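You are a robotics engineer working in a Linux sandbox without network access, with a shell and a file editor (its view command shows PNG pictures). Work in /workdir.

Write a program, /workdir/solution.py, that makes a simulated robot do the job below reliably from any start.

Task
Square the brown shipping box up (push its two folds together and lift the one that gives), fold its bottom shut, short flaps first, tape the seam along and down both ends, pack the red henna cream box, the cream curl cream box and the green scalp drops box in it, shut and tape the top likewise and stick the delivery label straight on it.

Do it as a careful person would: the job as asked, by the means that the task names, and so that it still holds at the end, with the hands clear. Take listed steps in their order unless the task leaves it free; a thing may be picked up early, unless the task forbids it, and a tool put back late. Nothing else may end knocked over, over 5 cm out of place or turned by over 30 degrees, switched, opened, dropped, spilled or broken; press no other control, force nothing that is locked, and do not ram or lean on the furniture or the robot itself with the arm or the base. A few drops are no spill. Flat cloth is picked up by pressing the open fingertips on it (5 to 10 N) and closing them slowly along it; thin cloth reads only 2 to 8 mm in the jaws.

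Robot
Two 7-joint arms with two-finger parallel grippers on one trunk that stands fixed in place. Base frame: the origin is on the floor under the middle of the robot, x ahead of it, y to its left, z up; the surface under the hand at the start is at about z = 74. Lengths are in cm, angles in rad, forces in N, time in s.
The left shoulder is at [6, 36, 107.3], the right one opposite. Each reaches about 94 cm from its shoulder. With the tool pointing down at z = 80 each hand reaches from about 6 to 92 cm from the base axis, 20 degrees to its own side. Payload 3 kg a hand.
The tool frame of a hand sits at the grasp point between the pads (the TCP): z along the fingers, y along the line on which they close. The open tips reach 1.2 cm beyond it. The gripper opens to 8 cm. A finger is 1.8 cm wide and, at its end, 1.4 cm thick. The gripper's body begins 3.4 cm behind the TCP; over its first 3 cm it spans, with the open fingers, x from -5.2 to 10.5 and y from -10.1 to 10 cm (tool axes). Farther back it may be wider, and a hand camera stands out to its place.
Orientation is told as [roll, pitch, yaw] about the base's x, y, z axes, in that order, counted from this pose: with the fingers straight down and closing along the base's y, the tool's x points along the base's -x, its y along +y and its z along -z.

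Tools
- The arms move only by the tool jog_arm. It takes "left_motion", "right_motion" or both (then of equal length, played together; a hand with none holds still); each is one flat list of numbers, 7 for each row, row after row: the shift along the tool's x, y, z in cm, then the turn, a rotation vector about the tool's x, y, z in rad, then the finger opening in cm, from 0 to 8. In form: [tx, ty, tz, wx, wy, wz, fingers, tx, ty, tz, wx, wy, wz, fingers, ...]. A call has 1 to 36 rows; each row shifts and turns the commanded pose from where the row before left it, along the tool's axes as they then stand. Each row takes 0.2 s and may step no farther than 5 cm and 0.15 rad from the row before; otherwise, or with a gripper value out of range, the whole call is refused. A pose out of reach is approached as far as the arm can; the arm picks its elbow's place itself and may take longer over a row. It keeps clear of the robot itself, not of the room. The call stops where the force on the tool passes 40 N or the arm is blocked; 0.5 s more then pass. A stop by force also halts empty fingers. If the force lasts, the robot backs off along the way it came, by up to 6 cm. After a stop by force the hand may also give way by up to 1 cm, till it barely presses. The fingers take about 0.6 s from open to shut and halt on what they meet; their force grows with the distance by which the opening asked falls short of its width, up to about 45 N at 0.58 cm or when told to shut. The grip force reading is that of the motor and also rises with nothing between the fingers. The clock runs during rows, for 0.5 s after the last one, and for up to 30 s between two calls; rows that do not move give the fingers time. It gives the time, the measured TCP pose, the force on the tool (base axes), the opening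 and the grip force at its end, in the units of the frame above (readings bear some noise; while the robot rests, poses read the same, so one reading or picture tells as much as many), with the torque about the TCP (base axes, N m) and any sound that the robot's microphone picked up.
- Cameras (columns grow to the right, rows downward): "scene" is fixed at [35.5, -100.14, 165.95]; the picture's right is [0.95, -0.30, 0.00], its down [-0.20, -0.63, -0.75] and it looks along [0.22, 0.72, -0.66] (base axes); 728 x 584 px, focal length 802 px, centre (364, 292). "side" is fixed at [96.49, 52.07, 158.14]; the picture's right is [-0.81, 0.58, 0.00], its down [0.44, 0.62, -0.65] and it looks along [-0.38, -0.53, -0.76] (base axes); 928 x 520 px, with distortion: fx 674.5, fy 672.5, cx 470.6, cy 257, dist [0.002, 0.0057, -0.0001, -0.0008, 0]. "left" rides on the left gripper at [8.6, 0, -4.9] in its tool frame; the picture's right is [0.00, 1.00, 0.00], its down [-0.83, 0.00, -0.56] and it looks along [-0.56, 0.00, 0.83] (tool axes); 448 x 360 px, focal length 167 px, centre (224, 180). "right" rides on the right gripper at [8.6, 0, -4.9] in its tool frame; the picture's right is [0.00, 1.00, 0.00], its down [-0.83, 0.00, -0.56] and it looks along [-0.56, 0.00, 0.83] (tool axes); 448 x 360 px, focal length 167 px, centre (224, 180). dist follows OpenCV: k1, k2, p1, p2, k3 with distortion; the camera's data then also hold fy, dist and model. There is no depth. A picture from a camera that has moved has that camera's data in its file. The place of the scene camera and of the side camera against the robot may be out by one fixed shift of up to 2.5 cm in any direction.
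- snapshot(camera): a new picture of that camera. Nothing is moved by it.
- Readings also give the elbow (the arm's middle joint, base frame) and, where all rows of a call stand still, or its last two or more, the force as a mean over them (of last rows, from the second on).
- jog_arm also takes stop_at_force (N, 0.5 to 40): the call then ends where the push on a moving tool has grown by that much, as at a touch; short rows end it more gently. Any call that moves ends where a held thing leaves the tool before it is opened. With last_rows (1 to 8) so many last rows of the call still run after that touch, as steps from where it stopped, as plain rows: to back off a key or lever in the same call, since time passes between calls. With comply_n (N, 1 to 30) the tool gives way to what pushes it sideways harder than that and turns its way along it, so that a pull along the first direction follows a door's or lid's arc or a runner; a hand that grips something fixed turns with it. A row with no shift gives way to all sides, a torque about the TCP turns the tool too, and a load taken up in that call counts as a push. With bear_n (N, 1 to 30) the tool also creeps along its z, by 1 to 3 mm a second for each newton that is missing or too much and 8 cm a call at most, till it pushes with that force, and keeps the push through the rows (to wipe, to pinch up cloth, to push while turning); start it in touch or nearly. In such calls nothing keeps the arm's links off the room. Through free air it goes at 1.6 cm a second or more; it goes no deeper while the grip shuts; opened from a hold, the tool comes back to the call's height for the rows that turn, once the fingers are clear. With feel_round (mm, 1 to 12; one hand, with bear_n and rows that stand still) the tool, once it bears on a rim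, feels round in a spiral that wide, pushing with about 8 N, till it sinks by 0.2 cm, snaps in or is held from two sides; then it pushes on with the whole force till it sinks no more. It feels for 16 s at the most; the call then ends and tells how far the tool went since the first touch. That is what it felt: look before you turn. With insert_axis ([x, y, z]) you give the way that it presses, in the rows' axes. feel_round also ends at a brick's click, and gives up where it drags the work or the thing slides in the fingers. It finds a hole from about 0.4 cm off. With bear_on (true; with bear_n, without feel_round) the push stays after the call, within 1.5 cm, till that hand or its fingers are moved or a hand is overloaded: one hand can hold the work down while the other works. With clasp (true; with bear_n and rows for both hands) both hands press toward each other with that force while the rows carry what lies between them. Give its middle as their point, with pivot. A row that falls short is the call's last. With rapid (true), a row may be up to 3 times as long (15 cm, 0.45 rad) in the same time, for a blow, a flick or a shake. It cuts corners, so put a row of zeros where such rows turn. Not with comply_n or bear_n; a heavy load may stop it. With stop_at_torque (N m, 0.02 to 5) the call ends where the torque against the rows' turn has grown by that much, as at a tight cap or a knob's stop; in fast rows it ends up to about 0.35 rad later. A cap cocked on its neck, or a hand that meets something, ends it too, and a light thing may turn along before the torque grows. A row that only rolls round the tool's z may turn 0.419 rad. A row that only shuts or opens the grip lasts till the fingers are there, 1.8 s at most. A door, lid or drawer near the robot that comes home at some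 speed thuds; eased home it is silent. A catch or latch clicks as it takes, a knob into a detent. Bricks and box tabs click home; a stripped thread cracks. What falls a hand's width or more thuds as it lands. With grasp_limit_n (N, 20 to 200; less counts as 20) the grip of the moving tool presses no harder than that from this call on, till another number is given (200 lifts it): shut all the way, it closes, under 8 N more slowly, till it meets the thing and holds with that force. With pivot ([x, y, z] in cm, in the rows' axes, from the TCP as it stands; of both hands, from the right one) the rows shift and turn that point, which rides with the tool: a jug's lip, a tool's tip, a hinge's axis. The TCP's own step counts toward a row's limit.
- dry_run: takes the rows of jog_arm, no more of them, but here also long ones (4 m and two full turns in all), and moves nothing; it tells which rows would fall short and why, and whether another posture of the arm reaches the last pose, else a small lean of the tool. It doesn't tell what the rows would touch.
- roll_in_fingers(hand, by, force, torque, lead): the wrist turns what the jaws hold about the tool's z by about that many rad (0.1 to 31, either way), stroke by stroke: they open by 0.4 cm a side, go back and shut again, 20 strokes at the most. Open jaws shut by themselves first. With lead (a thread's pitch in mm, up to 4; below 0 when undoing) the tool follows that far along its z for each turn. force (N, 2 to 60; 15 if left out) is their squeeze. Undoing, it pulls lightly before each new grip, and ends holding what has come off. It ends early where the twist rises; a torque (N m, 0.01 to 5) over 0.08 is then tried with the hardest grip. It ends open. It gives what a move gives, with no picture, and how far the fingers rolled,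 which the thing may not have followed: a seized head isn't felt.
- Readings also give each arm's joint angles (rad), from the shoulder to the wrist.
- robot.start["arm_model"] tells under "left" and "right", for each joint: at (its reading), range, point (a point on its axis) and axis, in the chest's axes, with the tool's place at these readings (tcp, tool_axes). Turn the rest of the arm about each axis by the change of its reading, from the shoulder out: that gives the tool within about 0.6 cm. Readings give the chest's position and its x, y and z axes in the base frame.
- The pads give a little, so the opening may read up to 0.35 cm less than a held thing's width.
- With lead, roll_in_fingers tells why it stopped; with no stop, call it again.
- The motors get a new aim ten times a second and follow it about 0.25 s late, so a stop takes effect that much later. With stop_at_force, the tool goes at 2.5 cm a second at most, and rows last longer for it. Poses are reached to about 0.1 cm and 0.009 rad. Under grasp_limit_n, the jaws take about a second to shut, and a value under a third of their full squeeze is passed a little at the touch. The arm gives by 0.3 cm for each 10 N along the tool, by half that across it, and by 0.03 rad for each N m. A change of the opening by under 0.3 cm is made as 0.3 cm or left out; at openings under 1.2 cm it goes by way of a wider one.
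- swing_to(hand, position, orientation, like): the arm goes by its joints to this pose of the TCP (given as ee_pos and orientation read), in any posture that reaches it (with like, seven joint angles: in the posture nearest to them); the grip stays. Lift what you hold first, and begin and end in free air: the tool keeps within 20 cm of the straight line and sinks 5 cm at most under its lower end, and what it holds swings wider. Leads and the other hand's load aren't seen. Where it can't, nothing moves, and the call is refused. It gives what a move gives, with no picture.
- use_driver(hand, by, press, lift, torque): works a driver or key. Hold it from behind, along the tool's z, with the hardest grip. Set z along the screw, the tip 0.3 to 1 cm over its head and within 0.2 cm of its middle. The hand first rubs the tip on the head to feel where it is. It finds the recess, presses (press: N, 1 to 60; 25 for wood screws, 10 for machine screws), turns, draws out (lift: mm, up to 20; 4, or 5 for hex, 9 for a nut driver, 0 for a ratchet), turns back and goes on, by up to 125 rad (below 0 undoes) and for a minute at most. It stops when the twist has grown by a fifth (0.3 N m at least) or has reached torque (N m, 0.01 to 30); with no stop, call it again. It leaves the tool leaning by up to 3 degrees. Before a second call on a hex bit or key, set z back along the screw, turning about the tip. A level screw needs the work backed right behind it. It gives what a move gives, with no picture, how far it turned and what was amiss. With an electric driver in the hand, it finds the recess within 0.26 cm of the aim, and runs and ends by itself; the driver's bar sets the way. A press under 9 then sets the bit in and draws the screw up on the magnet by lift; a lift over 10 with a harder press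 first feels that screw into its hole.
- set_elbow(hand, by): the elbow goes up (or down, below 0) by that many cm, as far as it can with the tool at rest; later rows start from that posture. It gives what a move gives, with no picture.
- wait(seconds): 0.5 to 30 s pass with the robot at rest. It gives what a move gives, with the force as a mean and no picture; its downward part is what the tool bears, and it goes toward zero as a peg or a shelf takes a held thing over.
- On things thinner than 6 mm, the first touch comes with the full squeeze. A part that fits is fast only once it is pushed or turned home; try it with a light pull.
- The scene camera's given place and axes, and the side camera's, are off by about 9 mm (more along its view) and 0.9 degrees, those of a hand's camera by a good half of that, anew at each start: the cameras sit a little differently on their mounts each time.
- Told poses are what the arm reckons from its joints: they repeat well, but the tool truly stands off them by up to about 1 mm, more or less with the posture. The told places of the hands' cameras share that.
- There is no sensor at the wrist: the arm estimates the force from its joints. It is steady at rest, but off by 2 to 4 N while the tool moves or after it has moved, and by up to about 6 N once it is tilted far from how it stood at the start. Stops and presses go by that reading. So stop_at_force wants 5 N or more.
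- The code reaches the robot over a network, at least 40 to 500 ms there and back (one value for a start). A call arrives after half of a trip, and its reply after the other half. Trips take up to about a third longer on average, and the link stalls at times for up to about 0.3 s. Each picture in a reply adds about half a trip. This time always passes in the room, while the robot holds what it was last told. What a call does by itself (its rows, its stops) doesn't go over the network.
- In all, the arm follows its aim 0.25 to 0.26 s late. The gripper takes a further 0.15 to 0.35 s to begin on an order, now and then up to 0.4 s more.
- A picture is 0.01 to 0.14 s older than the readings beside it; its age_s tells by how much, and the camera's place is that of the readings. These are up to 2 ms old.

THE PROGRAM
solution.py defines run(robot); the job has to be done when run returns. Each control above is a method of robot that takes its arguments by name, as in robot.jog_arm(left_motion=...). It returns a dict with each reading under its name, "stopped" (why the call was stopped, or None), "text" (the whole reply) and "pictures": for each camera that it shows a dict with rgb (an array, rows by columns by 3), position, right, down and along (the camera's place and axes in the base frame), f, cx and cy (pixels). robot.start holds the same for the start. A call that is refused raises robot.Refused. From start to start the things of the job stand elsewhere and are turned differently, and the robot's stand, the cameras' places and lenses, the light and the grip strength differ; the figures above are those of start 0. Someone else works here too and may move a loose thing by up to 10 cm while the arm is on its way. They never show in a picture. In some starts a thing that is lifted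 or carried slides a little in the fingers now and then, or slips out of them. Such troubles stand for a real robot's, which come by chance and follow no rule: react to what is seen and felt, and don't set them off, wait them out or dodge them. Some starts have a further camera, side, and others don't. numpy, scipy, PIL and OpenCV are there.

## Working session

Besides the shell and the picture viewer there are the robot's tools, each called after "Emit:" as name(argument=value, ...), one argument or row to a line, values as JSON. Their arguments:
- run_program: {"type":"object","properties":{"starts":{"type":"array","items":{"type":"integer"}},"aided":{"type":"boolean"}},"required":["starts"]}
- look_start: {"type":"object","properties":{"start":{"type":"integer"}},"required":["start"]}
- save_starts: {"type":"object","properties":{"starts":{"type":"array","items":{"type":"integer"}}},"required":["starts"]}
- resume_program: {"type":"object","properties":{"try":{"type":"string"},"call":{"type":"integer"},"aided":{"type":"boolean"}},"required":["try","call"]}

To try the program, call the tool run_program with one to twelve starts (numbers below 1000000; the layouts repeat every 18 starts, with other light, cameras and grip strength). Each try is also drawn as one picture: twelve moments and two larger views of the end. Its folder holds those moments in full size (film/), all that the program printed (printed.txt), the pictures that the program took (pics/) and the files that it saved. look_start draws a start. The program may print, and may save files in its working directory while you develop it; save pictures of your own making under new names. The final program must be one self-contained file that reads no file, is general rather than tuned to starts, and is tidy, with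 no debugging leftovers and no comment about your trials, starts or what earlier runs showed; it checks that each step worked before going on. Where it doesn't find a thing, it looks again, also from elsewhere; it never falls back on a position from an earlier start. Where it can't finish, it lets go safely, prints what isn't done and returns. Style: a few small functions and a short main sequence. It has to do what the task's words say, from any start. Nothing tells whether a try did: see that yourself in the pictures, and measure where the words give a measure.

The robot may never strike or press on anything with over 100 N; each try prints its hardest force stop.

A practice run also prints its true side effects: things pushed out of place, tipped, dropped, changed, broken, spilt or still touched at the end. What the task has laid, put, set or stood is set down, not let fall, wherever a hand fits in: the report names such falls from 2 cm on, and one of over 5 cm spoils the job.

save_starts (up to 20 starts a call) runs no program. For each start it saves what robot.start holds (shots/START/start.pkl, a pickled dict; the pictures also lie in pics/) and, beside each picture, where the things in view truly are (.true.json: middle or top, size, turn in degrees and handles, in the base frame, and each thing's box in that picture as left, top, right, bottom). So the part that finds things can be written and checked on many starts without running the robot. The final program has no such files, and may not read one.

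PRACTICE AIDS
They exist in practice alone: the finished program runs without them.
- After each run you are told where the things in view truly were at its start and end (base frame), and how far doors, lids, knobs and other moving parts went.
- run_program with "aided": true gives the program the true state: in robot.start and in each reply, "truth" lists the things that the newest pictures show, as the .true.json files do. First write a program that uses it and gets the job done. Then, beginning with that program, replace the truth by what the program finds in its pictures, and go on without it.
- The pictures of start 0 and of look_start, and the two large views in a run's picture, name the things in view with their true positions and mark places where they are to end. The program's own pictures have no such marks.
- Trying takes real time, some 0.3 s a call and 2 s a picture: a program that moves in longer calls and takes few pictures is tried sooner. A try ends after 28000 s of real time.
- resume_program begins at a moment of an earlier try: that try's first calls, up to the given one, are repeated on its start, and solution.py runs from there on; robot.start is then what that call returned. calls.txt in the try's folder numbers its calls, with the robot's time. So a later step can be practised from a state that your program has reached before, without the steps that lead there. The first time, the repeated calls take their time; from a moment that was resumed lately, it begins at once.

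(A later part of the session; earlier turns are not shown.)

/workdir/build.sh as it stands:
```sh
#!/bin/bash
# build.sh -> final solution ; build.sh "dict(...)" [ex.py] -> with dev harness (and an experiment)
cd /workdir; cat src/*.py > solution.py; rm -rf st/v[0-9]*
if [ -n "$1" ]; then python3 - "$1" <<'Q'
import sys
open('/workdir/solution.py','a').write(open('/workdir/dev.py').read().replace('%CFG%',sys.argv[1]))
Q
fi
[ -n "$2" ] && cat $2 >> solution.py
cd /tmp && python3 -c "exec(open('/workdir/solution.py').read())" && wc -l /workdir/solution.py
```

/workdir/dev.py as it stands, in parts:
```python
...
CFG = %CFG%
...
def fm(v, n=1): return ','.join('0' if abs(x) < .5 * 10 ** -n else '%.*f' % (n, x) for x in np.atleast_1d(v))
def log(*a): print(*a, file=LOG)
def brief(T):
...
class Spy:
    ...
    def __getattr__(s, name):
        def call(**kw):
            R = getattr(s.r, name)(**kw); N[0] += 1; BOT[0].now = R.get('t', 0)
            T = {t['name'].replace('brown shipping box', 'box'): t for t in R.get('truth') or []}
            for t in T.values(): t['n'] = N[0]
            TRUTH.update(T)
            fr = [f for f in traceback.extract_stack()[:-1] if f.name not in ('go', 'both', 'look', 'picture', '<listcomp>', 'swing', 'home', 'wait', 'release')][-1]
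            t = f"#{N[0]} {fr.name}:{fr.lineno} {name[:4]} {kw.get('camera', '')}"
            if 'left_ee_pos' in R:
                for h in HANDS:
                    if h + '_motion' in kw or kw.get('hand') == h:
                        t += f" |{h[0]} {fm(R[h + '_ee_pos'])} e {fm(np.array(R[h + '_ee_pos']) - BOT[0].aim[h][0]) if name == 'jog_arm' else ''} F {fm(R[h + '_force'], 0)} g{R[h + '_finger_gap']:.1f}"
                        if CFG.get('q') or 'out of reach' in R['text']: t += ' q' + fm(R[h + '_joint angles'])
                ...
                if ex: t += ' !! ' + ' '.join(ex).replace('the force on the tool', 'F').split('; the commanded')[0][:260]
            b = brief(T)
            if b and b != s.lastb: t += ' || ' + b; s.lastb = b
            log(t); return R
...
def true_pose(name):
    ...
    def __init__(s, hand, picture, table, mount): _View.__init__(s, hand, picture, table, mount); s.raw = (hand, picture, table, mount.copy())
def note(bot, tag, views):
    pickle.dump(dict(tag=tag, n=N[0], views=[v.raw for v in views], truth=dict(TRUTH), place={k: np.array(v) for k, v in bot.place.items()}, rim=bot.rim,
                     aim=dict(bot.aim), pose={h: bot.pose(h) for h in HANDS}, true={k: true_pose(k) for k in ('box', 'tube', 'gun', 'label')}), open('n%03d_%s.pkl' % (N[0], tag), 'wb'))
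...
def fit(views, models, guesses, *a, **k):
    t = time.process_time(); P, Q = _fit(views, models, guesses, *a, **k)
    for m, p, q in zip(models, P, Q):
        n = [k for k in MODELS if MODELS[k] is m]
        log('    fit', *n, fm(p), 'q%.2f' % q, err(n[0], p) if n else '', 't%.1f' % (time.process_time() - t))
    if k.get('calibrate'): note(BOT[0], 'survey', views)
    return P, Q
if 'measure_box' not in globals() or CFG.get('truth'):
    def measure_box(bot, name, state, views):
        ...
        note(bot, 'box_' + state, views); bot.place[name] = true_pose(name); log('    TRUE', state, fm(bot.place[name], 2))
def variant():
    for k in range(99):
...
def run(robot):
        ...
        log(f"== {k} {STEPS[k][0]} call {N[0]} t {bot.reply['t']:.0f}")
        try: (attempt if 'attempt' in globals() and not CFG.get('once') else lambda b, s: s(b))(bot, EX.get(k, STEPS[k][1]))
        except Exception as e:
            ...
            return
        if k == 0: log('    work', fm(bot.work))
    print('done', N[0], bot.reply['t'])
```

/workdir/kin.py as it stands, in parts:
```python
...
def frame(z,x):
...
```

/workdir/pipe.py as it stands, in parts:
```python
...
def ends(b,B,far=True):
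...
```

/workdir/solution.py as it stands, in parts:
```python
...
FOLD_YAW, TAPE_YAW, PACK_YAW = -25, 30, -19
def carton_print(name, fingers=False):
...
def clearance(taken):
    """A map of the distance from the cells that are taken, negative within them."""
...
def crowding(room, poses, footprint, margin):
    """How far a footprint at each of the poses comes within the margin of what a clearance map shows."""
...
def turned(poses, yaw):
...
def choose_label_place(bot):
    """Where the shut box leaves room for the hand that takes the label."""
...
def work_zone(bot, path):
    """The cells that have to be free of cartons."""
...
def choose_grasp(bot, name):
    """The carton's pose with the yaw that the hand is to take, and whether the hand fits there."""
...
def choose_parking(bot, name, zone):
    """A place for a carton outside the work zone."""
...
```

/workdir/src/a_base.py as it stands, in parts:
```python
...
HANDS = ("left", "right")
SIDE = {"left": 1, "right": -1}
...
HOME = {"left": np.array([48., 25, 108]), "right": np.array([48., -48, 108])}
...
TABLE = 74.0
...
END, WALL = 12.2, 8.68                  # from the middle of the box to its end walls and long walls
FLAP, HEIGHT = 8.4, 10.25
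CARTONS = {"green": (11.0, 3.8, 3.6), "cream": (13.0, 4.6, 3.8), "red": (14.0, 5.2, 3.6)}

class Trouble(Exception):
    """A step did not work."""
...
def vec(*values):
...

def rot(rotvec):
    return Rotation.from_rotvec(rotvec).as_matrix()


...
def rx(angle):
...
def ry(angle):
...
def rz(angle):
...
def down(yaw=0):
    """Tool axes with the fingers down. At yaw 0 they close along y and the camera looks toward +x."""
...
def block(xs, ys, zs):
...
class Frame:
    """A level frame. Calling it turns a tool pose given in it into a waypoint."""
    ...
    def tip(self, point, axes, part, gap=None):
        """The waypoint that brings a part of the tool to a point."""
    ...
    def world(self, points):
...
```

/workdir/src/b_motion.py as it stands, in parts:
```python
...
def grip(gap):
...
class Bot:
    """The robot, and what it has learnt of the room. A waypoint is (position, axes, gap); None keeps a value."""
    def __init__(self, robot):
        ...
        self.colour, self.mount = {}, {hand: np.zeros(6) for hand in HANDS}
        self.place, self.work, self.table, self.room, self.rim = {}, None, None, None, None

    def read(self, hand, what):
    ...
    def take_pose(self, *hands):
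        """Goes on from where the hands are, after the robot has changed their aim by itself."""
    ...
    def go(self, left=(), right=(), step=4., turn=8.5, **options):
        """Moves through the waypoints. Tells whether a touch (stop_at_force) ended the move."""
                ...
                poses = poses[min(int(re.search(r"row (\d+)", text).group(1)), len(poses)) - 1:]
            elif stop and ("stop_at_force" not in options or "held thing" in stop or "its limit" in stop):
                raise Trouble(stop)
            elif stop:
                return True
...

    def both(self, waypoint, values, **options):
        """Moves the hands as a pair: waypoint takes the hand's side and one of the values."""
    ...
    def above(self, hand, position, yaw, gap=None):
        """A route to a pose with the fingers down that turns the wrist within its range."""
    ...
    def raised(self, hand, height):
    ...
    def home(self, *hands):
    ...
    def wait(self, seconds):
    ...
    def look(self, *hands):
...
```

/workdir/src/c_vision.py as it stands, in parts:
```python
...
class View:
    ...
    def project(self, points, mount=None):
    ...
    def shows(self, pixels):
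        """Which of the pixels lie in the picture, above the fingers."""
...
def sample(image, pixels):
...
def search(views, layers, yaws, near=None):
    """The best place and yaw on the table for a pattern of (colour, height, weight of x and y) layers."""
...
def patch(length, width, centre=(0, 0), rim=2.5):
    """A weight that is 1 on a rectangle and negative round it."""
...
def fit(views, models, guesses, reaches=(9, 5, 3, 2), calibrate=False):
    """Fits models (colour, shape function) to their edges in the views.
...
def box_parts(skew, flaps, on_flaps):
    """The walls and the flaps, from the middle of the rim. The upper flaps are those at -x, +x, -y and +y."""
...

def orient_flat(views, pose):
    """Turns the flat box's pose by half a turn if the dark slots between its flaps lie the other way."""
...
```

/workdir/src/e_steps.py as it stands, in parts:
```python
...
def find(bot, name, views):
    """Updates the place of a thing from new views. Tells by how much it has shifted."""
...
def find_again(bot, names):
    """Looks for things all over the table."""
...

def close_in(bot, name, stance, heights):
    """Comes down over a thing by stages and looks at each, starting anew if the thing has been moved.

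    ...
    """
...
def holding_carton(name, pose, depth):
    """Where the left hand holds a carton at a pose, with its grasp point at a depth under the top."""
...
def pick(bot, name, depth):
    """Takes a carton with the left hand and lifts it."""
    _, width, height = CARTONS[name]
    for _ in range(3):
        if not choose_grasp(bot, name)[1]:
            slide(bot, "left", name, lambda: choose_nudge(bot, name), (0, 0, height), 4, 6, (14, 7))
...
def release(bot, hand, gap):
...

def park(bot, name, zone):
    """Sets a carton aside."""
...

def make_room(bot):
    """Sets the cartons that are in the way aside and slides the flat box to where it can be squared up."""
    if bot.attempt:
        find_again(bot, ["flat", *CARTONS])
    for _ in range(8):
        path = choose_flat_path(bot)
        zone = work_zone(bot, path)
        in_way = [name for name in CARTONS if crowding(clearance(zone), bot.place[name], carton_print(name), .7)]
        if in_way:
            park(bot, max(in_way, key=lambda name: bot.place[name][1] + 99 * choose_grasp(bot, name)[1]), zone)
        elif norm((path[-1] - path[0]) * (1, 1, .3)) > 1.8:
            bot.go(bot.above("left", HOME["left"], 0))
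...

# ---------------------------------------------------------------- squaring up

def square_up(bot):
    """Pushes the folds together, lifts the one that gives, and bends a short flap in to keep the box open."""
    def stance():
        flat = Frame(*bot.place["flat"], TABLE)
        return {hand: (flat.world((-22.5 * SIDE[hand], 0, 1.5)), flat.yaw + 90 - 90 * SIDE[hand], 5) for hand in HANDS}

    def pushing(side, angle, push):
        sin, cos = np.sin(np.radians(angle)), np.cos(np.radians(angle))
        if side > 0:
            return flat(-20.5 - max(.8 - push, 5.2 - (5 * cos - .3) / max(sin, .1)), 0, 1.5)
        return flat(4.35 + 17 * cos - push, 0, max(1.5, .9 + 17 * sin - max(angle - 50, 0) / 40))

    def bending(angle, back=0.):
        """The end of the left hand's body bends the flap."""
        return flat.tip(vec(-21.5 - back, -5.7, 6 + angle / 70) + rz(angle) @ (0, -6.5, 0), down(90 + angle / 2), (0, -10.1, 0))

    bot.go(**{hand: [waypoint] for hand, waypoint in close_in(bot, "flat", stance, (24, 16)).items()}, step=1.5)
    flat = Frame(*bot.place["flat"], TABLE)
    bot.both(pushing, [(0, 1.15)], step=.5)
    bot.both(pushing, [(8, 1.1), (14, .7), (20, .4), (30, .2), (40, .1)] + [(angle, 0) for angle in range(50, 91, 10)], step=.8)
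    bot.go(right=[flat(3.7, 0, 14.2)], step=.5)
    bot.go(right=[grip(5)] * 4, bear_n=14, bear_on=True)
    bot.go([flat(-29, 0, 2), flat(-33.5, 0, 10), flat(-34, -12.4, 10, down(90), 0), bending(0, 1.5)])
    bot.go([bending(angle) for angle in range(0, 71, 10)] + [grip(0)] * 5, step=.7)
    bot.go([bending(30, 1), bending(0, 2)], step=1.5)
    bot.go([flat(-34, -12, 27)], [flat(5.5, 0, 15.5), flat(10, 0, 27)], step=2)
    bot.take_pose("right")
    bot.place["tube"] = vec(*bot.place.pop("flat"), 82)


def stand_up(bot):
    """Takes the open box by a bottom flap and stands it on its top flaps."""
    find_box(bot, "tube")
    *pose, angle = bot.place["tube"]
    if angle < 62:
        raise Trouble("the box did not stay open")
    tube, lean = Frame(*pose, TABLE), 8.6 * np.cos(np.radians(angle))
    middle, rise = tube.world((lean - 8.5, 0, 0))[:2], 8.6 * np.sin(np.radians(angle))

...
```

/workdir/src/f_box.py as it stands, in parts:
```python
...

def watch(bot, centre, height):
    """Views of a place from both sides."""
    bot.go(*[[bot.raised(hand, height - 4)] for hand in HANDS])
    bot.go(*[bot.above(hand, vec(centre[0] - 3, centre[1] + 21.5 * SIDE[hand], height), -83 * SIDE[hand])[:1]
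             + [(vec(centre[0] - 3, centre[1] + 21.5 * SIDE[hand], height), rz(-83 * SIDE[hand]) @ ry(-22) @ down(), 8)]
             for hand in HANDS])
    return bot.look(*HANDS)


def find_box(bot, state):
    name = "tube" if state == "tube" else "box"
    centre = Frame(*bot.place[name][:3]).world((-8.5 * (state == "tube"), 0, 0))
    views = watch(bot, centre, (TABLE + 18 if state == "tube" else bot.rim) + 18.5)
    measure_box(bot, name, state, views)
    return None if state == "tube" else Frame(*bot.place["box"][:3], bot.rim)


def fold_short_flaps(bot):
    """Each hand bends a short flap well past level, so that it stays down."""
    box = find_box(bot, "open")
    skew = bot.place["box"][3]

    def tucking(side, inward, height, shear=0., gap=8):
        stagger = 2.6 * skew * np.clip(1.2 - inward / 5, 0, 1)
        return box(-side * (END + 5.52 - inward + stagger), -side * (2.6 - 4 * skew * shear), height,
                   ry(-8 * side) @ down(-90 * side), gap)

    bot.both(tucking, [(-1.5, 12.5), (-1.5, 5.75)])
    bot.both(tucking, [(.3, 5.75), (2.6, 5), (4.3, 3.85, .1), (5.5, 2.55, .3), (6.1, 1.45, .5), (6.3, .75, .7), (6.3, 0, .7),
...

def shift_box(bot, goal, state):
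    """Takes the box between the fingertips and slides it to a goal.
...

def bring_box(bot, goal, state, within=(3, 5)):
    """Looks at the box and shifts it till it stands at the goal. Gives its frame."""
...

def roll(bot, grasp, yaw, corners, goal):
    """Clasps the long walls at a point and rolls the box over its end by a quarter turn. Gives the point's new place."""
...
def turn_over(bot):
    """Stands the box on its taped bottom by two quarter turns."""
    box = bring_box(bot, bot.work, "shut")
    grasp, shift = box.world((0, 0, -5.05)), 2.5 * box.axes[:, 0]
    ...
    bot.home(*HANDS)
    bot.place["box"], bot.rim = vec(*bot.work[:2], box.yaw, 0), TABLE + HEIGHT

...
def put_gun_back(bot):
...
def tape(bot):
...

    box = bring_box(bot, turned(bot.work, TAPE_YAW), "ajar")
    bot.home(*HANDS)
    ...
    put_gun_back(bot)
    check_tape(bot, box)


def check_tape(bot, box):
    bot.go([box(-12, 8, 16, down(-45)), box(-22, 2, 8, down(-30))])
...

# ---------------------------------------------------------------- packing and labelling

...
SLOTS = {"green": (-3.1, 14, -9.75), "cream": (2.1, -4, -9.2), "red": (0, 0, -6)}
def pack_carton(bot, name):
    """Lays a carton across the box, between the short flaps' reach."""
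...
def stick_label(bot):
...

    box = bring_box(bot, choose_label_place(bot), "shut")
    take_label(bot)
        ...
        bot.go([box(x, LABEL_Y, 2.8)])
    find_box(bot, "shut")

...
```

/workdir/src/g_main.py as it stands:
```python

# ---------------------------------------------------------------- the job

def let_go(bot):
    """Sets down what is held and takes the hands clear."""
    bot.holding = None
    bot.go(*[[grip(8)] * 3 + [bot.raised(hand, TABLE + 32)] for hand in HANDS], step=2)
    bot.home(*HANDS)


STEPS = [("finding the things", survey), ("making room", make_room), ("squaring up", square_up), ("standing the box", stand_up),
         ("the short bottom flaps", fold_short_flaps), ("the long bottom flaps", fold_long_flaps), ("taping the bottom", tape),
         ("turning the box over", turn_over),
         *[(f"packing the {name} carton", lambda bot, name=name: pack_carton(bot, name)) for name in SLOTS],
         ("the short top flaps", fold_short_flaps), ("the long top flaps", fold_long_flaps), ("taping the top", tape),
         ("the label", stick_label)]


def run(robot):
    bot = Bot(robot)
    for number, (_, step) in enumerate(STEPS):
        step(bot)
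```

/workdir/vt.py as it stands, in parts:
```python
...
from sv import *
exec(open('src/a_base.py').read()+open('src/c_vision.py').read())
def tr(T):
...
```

```bash
cd /workdir; python3 - <<'P'
import re
s=open('src/c_vision.py').read()
a=s.index("DIM = ["); b=s.index("def orient_flat")
s=s[:a]+'''def box_parts(skew, flaps, lower_flaps):
    """The walls and the flaps, from the middle of the rim. The upper flaps are those at -x, +x, -y and +y."""
    along, across, up = vec(1, 0, 0), rz(-skew)[:, 1], vec(0, 0, 1)
    parts = [np.vstack([block((-x, x), (-y, y), (-10.1, -.1)) for x, y in ((12, 8.72), (12.22, 8.1))]) @ [along, across, up]]
    hinges = [(-END * along - up / 4, -across, 7.9), (END * along - up / 4, across, 7.9),
              (-WALL * across, along, 11.6), (WALL * across, -along, 11.6)]
    for (middle, axis, half), angle in zip(hinges, flaps):
        flap, axes = block((-half, half), (-.17, .17), (0, 8.5)), [axis, np.cross(up, axis), up]
        parts += [middle + flap @ rx(angle) @ axes] + [(middle + flap @ axes) * (1, 1, -1) - 10.1 * up] * lower_flaps
    return parts


def fit_box(views, rim, pose):
    """Finds the box near a pose: x, y, yaw, skew and the upper flaps' angles. With no rim it lies on its side."""
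    def shape(pose):
        parts = box_parts(pose[3], pose[4:], rim != UPRIGHT)
        if rim:
            return [Frame(*pose[:3], rim).world(part) for part in parts]
        return [Frame(*pose[:3], TABLE + .25 + WALL * cos(pose[3])).world((part + (0, 0, 5.05)) @ rx(-90)) for part in parts]

    layers = ([("card", z, patch(24.6, 17.6)) for z in (TABLE + 1, rim - 1)] if rim else
              [("card", TABLE + .5 + WALL * cos(pose[3]) * (1 + k), patch(24.6, 27, (k * WALL * sin(pose[3]), 0))) for k in (-1, 1)])
    place, _ = search(views, layers, pose[2] + np.arange(-40, 41, 8), pose)
    (pose,), (quality,) = fit(views, [("card", shape)], [np.r_[place, pose[3:]]], (16, 9, 5, 3, 2))
    return quality, pose


'''+s[b:]
open('src/c_vision.py','w').write(s)

s=open('src/a_base.py').read()
s=s.replace("FLAP, HEIGHT = 8.4, 10.25\n","UPRIGHT, ON_FLAPS = 84.25, 92.65        # the height of the box's rim\n")
s=s.replace('''def rot(rotvec):''','''def sin(angle):
    return np.sin(np.radians(angle))


def cos(angle):
    return np.cos(np.radians(angle))


def rot(rotvec):''')
open('src/a_base.py','w').write(s)

s=open('src/b_motion.py').read()
s=s.replace('''            elif stop and ("stop_at_force" not in options or "held thing" in stop or "its limit" in stop):
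                raise Trouble(stop)
''','''            elif "held thing" in stop:
                lost, self.holding = self.holding, None
                raise Trouble(f"the {lost} slipped out of the hand")
            elif stop and ("stop_at_force" not in options or "its limit" in stop):
                raise Trouble(stop)
''')
open('src/b_motion.py','w').write(s)

s=open('src/e_steps.py').read()
a=s.index("# ---------------------------------------------------------------- squaring up")
s=s[:a]+'''# ---------------------------------------------------------------- squaring up

def square_up(bot):
    """Pushes the folds together, lifts the one that gives, and bends a short flap in to keep the box open."""
    def lying():
        if "flat" in bot.place:
            return Frame(*bot.place["flat"], TABLE), 0
        *pose, skew = bot.place["box"][:4]
        return Frame(*Frame(*pose).world((8.5 - WALL * sin(skew), 0, 0))[:2], pose[2], TABLE), 90 - skew

    def pushing(side, angle, push, height=0):
        x, z = ((-20.5 + push - max(.8, 5.2 - (5 * cos(angle) - .3) / max(sin(angle), .1)), 1.5) if side > 0 else
                (4.35 + 17 * cos(angle) - push, max(1.5, .9 + 17 * sin(angle) - max(angle - 50, 0) / 40)))
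        return lying()[0](x, 0, z + height, down(90 - 90 * side), 5)

    def bending(angle, back=0.):
        """The end of the left hand's body bends the flap."""
        return flat.tip(vec(-21.5 - back, -5.7, 6 + angle / 70) + rz(angle) @ (0, -6.5, 0), down(90 + angle / 2), (0, -10.1, 0))

    if "flat" in bot.place:
        close_in(bot, "flat", lambda: {hand: (pushing(SIDE[hand], 0, -1.2)[0], lying()[0].yaw + 90 - 90 * SIDE[hand], 5)
                                       for hand in HANDS}, (24, 16))
    else:
        find_box(bot)
        bot.both(pushing, [(lying()[1], -3, 22)])
    flat, opened = lying()
    bot.both(pushing, [(opened, -1.2)], step=1.5)
    bot.place.pop("flat", None)
    bot.place["box"] = vec(*flat.world((-8.5 + WALL * cos(opened), 0, 0))[:2], flat.yaw, 90 - opened, 0, 0, 0, 0)
    bot.both(pushing, [(opened, np.interp(opened, *zip(*PUSHES)))], step=.5)
    bot.both(pushing, [step for step in PUSHES if step[0] > opened], step=.8)
    bot.place["box"] = vec(*flat.world((-8.5, 0, 0))[:2], flat.yaw, 12, 26, 0, 0, 0)
    bot.go(right=[flat(3.7, 0, 14.2)], step=.5)
    bot.go(right=[grip(5)] * 4, bear_n=14, bear_on=True)
    bot.go([flat(-29, 0, 2), flat(-33.5, 0, 10), flat(-34, -12.4, 10, down(90), 0), bending(0, 1.5)])
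    bot.go([bending(angle) for angle in range(0, 71, 10)] + [grip(0)] * 5, step=.7)
    bot.go([bending(30, 1), bending(0, 2)], step=1.5)
    bot.go([flat(-34, -12, 27)], [flat(5.5, 0, 15.5), flat(10, 0, 27)], step=2)
    bot.take_pose("right")
    find_box(bot)
    if bot.place["box"][3] > 24:
        raise Trouble("the box did not stay open")


def stand_up(bot):
    """Takes the open box by a bottom flap and stands it on its top flaps."""
    def carrying(centre, yaw, height, pitch, back=0., gap=None):
        return Frame(*centre, yaw, TABLE + height)(*rx(-pitch) @ vec(lean, -11.55 - back, rise), rx(90 - pitch) @ down(), gap)

    if bot.attempt:
        find_box(bot, (None, ON_FLAPS))
        if bot.rim:
            return
        if bot.place["box"][3] > 24:
            square_up(bot)
    middle, (yaw, skew) = bot.place["box"][:2], bot.place["box"][2:4]
    lean, rise = WALL * sin(skew), WALL * cos(skew)
    over = carrying(middle, yaw, rise + 14, 0, 4)[0]
    bot.go(bot.above("left", over + (0, 8, 3), yaw, 6), bot.above("right", HOME["right"], 0))
    bot.go([(over, rz(yaw) @ rx(60) @ down(), None), carrying(middle, yaw, rise + .3, 0, 5)])
    bot.go([carrying(middle, yaw, rise + .3, 0)], step=2)
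    bot.go([grip(0)] * 3, grasp_limit_n=200)
    if not .1 < bot.read("left", "finger_gap") < .7:
        release(bot, "left", 6)
        raise Trouble("the flap was not gripped")
    bot.holding = "box"
    upright = bot.work[:2] + ((rz(FOLD_YAW) - rz(yaw)) @ (lean, rise, 0))[:2]
    bot.go([carrying(middle, yaw, 14.5, 12), carrying(.7 * middle + .3 * upright, yaw, 21, 45), carrying(upright, yaw, 22, 90),
            carrying(bot.work[:2], FOLD_YAW, 22, 90), carrying(bot.work[:2], FOLD_YAW, 16.5, 90)], step=2.5, turn=7)
    bot.go([carrying(bot.work[:2], FOLD_YAW, 13.4, 90)], stop_at_force=7)
    release(bot, "left", 3)
    bot.go([bot.raised("left", TABLE + 38)])
    bot.place["box"][:3], bot.rim = turned(bot.work, FOLD_YAW), ON_FLAPS
    find_box(bot)
'''
s=s.replace('''def square_up(bot):''','''PUSHES = [(0, 1.15), (8, 1.1), (14, .7), (20, .4), (30, .2), (40, .1), *[(angle, 0) for angle in range(50, 91, 10)]]


def square_up(bot):''')
s=s.replace('''def close_in(bot, name''','''def watch(bot, centre, height):
    """Views of a place from both sides."""
    def watching(hand):
        position, yaw = vec(centre[0] - 3, centre[1] + 21.5 * SIDE[hand], height), -83 * SIDE[hand]
        return [bot.above(hand, position, yaw)[0], (position, rz(yaw) @ ry(-22) @ down(), 8)]

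    bot.go(*[[bot.raised(hand, height - 4)] for hand in HANDS])
    bot.go(*map(watching, HANDS))
    return bot.look(*HANDS)


def find_box(bot, rims=None):
    """Measures the box, trying the heights of its rim that are possible. Gives the views."""
    pose, rims = bot.place["box"], rims or [bot.rim]
    for lift in (0, 5):
        views = watch(bot, pose, (rims[-1] or ON_FLAPS) + 18.5 + lift)
        trials = [(rim, np.r_[pose[:6], angle, angle] if rim else np.r_[pose[:3], angle, pose[4:]])
                  for rim in rims for angle in ((0, 50, 90) if rim else (12, 40, 65, 87))]
        quality, pose, rim = max(((*fit_box(views, *trial), trial[0]) for trial in trials), key=lambda result: result[0])
        note(bot, "box", views, quality, pose, rim)
        if quality > .55:
            bot.place["box"], bot.rim = pose, rim
            return views
        pose = np.r_[pose[:2], bot.place["box"][2:]]
    raise Trouble("the box was not recognised")


def close_in(bot, name''')
open('src/e_steps.py','w').write(s)

s=open('src/f_box.py').read()
a=s.index("def watch("); b=s.index("def shift_box")
s=s[:a]+'''def box_frame(bot):
    return Frame(*bot.place["box"][:3], bot.rim)


def fold_short_flaps(bot):
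    """Each hand bends a short flap well past level, so that it stays down."""
    def tucking(side, inward, height, shear=0., gap=8):
        stagger = 2.6 * skew * np.clip(1.2 - inward / 5, 0, 1)
        return box(-side * (END + 5.52 - inward + stagger), -side * (2.6 - 4 * skew * shear), height,
                   ry(-8 * side) @ down(-90 * side), gap)

    box, skew = box_frame(bot), sin(bot.place["box"][3])
    bot.both(tucking, [(-1.5, 12.5), (-1.5, 5.75)])
    bot.both(tucking, [(.3, 5.75), (2.6, 5), (4.3, 3.85, .1), (5.5, 2.55, .3), (6.1, 1.45, .5), (6.3, .75, .7), (6.3, 0, .7),
                       (6.3, -1.35, .4), (6.3, -2.6)], step=.7)
    bot.both(tucking, [(6.3, -2.6, 0, gap) for gap in np.linspace(7, 2.6, 6)])
    bot.wait(2)
    bot.both(tucking, [(6.3, -2.6, 0, 6), (6.3, 3.5), (3, 12.5)])
    bot.place["box"][3:6] = 0, 90, 90


def fold_long_flaps(bot):
    """The hands press both long flaps down at once, so that the box stays in place."""
    def pressing(side, inward, height):
        return box.tip((0, side * (WALL - inward), height), rx(-35 * side) @ down(-90 * side), (-.9, 0, 1.2), 8)

    box = box_frame(bot)
    bot.both(pressing, [(-7, 12), (-2.5, 7)])
    if bot.both(pressing, [(.3, 7), (3, 6.3), (4.7, 5), (5.5, 3), (5.7, 1.8)], step=1, stop_at_force=20):
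        raise Trouble("the long flaps jammed")
    bot.both(pressing, [(5.7, 1.25)], step=.5)
    bot.wait(3)
    bot.both(pressing, [(4, 4), (0, 8), (-6, 10)])


def fold_flaps(bot):
    """Folds the upper flaps in, short ones first."""
    bring_box(bot, turned(bot.work, FOLD_YAW), (4, 8))
    if bot.place["box"][6:].min() < 25:
        fold_short_flaps(bot)
        find_box(bot)
    fold_long_flaps(bot)
    find_box(bot)
    if bot.place["box"][6:].min() < 33:
        raise Trouble("the long flaps were not folded")


'''+s[b:]
s=s.replace("def shift_box(bot, goal, state):","def shift_box(bot, goal):")
a=s.index("def bring_box"); b=s.index("def roll(")
s=s[:a]+'''def bring_box(bot, goal, within=(3, 5)):
    """Looks at the box and shifts it till it stands at the goal. Gives its frame."""
    for _ in range(4):
        find_box(bot)
        box = box_frame(bot)
        if norm(box.origin[:2] - goal[:2]) < within[0] and abs(box.yaw - goal[2]) < within[1]:
            return box
        shift_box(bot, goal)
    raise Trouble("the box could not be brought into place")


'''+s[b:]
s=s.replace('bring_box(bot, bot.work, "shut")','bring_box(bot, bot.work)').replace(', "ajar")',')').replace(', "open")',')').replace('choose_label_place(bot), "shut")','choose_label_place(bot))').replace('find_box(bot, "shut")','find_box(bot)')
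s=s.replace('''vec(*bot.work[:2], box.yaw, 0), TABLE + HEIGHT''','''vec(*bot.work[:2], box.yaw, 0, 0, 0, 0, 0), UPRIGHT
    find_box(bot)''')
a=s.index("def check_tape"); b=s.index("# ---------------------------------------------------------------- packing")
s=s[:a]+'''def taped(views, box, points):
    """Whether the box is yellower at nearly all of the points than beside them."""
    found = np.zeros(len(points), bool)
    for view in views:
        pixels = np.array([view.project(box.world(points + (0, y, 0))) for y in (0, -5, 5)])
        yellow = sample(np.log(view.rgb[..., 0] / view.rgb[..., 2]), pixels)
        found |= (yellow[0] > yellow[1:].max(0) + .17) & view.shows(pixels).all(0)
    return found.mean() > .85


def check_tape(bot):
    """Looks at the seam and at both ends."""
    views = find_box(bot)
    box = box_frame(bot)
    seam = bot.place["box"][6:].min() > 78 and taped(views, box, block(range(-11, 12), (0,), (.25,)))
    bot.go([box(-12, 12, 16, down(-45)), box(-22, 2, 14, down(-30))], bot.above("right", HOME["right"], 0))
    note(bot, "tape", bot.look("left"))
    near = taped(bot.look("left"), box, block((-12.4,), (-1, 0, 1), (-1, -2, -3)))
    bot.go([box(-12, 12, 16, down(-45)), box(-2, 20, 16, down(-90))], [box(10, -22, 16, down(60)), box(18, -7, 14, down(135))])
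    note(bot, "tape", bot.look("right"))
    far = taped(bot.look("right"), box, block((12.4,), (-1, 0, 1), (-1, -2, -3)))
    bot.go(right=[box(10, -22, 16, down(60))])
    if not (seam and near and far):
        raise Trouble("the tape does not run along the seam and down both ends")


'''+s[b:]
s=s.replace("check_tape(bot, box)","check_tape(bot)")
open('src/f_box.py','w').write(s)

open('src/g_main.py','w').write('''

# ---------------------------------------------------------------- the job

def let_go(bot):
    """Sets down what is held and takes the hands clear."""
    if bot.holding in CARTONS:
        set_aside(bot, bot.holding)
    elif bot.holding == "gun":
        bot.go([bot.raised("left", bot.rim + 16)], [bot.raised("right", bot.rim + 12)], step=2)
        put_gun_back(bot)
    elif bot.holding == "box":
        bot.go([(bot.aim["left"][0] - (0, 0, 12), None, None)], stop_at_force=7)
        release(bot, "left", 6)
    bot.holding = None
    bot.go(*[[(position - 5 * axes[:, 2], None, None)] for position, axes, _ in bot.aim.values()], step=1.5)
    bot.go(*[[bot.raised(hand, TABLE + 34), grip(8)] for hand in HANDS], step=3)
    bot.home(*HANDS)


def attempt(bot, step):
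    """Tries a step up to four times, letting go after each failure. Tells whether it worked."""
    for bot.attempt in range(4):
        for action in (step, let_go, let_go):
            try:
                action(bot)
                if action is step:
                    return True
                break
            except (Trouble, bot.robot.Refused) as trouble:
                print("trouble:", trouble)
    return False


STEPS = [("finding the things", survey), ("making room", make_room), ("squaring up", square_up), ("standing the box", stand_up),
         ("folding the bottom", fold_flaps), ("taping the bottom", tape), ("turning the box over", turn_over),
         *[(f"packing the {name} carton", lambda bot, name=name: pack_carton(bot, name)) for name in SLOTS],
         ("folding the top", fold_flaps), ("taping the top", tape), ("the label", stick_label)]


def run(robot):
    bot = Bot(robot)
    for number, (_, step) in enumerate(STEPS):
        if not attempt(bot, step):
            print("Not done:", ", ".join(name for name, _ in STEPS[number:]))
            return
    attempt(bot, let_go)
''')

s=open('src/e_steps.py').read()
a=s.index("def park("); b=s.index("def make_room")
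s=s[:a]+'''def set_aside(bot, name):
    """Sets the carton in the hand down where it is out of the way."""
    pose = choose_parking(bot, name, bot.zone)
    position, yaw, gap = holding_carton(name, pose, bot.depth)
    bot.go([bot.raised("left", bot.rim + 15 if bot.rim else TABLE + 12)], step=2.5)
    bot.go(bot.above("left", vec(*position[:2], bot.aim["left"][0][2]), yaw) + [(position + (0, 0, 2.5), None, None)], step=3)
    bot.go([(position, None, None)], stop_at_force=6)
    release(bot, "left", gap)
    bot.place[name] = pose
    bot.go([bot.raised("left", TABLE + 18)])
    find(bot, name, bot.look("left"))


'''+s[b:]
s=s.replace('''        zone = work_zone(bot, path)
        in_way = [name for name in CARTONS if crowding(clearance(zone), bot.place[name], carton_print(name), .7)]
        if in_way:
            park(bot, max(in_way, key=lambda name: bot.place[name][1] + 99 * choose_grasp(bot, name)[1]), zone)
''','''        bot.zone = work_zone(bot, path)
        in_way = [name for name in CARTONS if crowding(clearance(bot.zone), bot.place[name], carton_print(name), .7)]
        if in_way:
            name = max(in_way, key=lambda name: bot.place[name][1] + 99 * choose_grasp(bot, name)[1])
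            pick(bot, name, .9)
            set_aside(bot, name)
''')
s=s.replace('''    _, width, height = CARTONS[name]
    for _ in range(3):
''','''    (_, width, height), bot.depth = CARTONS[name], depth
    bot.go(right=bot.above("right", HOME["right"], 0))
    for _ in range(3):
''')
open('src/e_steps.py','w').write(s)
s=open('src/f_box.py').read()
s=s.replace('''    box = bring_box(bot, turned(bot.work, PACK_YAW))
    bot.go(right=bot.above("right", HOME["right"], 0))
''','''    if bot.attempt:
        find_again(bot, [name])
    box = bring_box(bot, turned(bot.work, PACK_YAW))
''')
open('src/f_box.py','w').write(s)
s=open('src/b_motion.py').read()
s=s.replace("self.place, self.work, self.table, self.room, self.rim = {}, None, None, None, None","self.place, self.rim, self.depth = {}, None, 0\n        self.work = self.zone = self.table = self.room = None")
open('src/b_motion.py','w').write(s)

s=open('dev.py').read()
s=s.replace("def note(bot, tag, views):\n","""def note(bot, tag, views, *r):
    if r:
        t = true_pose('box' if r[2] else 'tube'); e = ''
        if t is not None:
            if r[2]: t[3] = np.degrees(np.arctan(t[3]))
            else: t[:2] += (rz(t[2]) @ (-8.5 + 8.6 * cos(t[3]), 0, 0))[:2]; t[3] = 90 - t[3]
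            e = 'err ' + fm(r[1][:4] - t)
        log('    box', r[2], fm(r[1]), 'q%.2f' % r[0], e)
""")
a=s.index("if 'measure_box' not in"); b=s.index("def variant")
s=s[:a]+s[b:]
s=s.replace("        log('    fit', *n,","        if n: log('    fit', *n,")
s=s.replace("            b = brief(T)\n","""            hn = BOT[0].holding
            if hn and hn != 'box' and 'left_ee_pos' in R:
                tn = dict(red='red henna cream box', cream='cream curl cream box', green='green scalp drops box', label='delivery label', gun='red tape gun')[hn]
                if tn in T:
                    h = 'right' if hn == 'gun' else 'left'; A = Rotation.from_euler('xyz', R[h + '_orientation']).as_matrix() @ down()
                    t += f" H {fm((vec(*T[tn]['centre']) - R[h + '_ee_pos']) @ A)} t{T[tn].get('tilt')}"
            b = brief(T)
""")
a=s.index("        try: (attempt if"); b=s.index("        if k == 0")
s=s[:a]+'''        def step(b, f=EX.get(k, STEPS[k][1])):
            try: f(b)
            except Exception as e:
                log('XX', ' <- '.join(f'{f.name}:{f.lineno}' for f in traceback.extract_tb(e.__traceback__)[::-1][:-1]), repr(e)[:200]); print('step', k, 'call', N[0], end=' ')
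                if 'truth' in robot.start or 1:
                    for c in ('scene',):
                        try: bot.robot.snapshot(camera=c)
                        except Exception: pass
                raise
        try: ok = step(bot) or True if CFG.get('once') else attempt(bot, step)
        except Exception as e: ok = False; print(repr(e)[:150])
        if not ok: print('FAILED', k, STEPS[k][0], 'call', N[0]); return
'''+s[b:]
s=s.replace("    print('done'","    if 'last' not in CFG: attempt(bot, let_go)\n    print('done'")
open('dev.py','w').write(s)
P
grep -n "FLAP\b\|HEIGHT" src/*.py; ./build.sh "dict()"; python3 -m pyflakes solution.py 2>&1 | head
```

```text
1278 /workdir/solution.py
python3.13: No module named pyflakes
```

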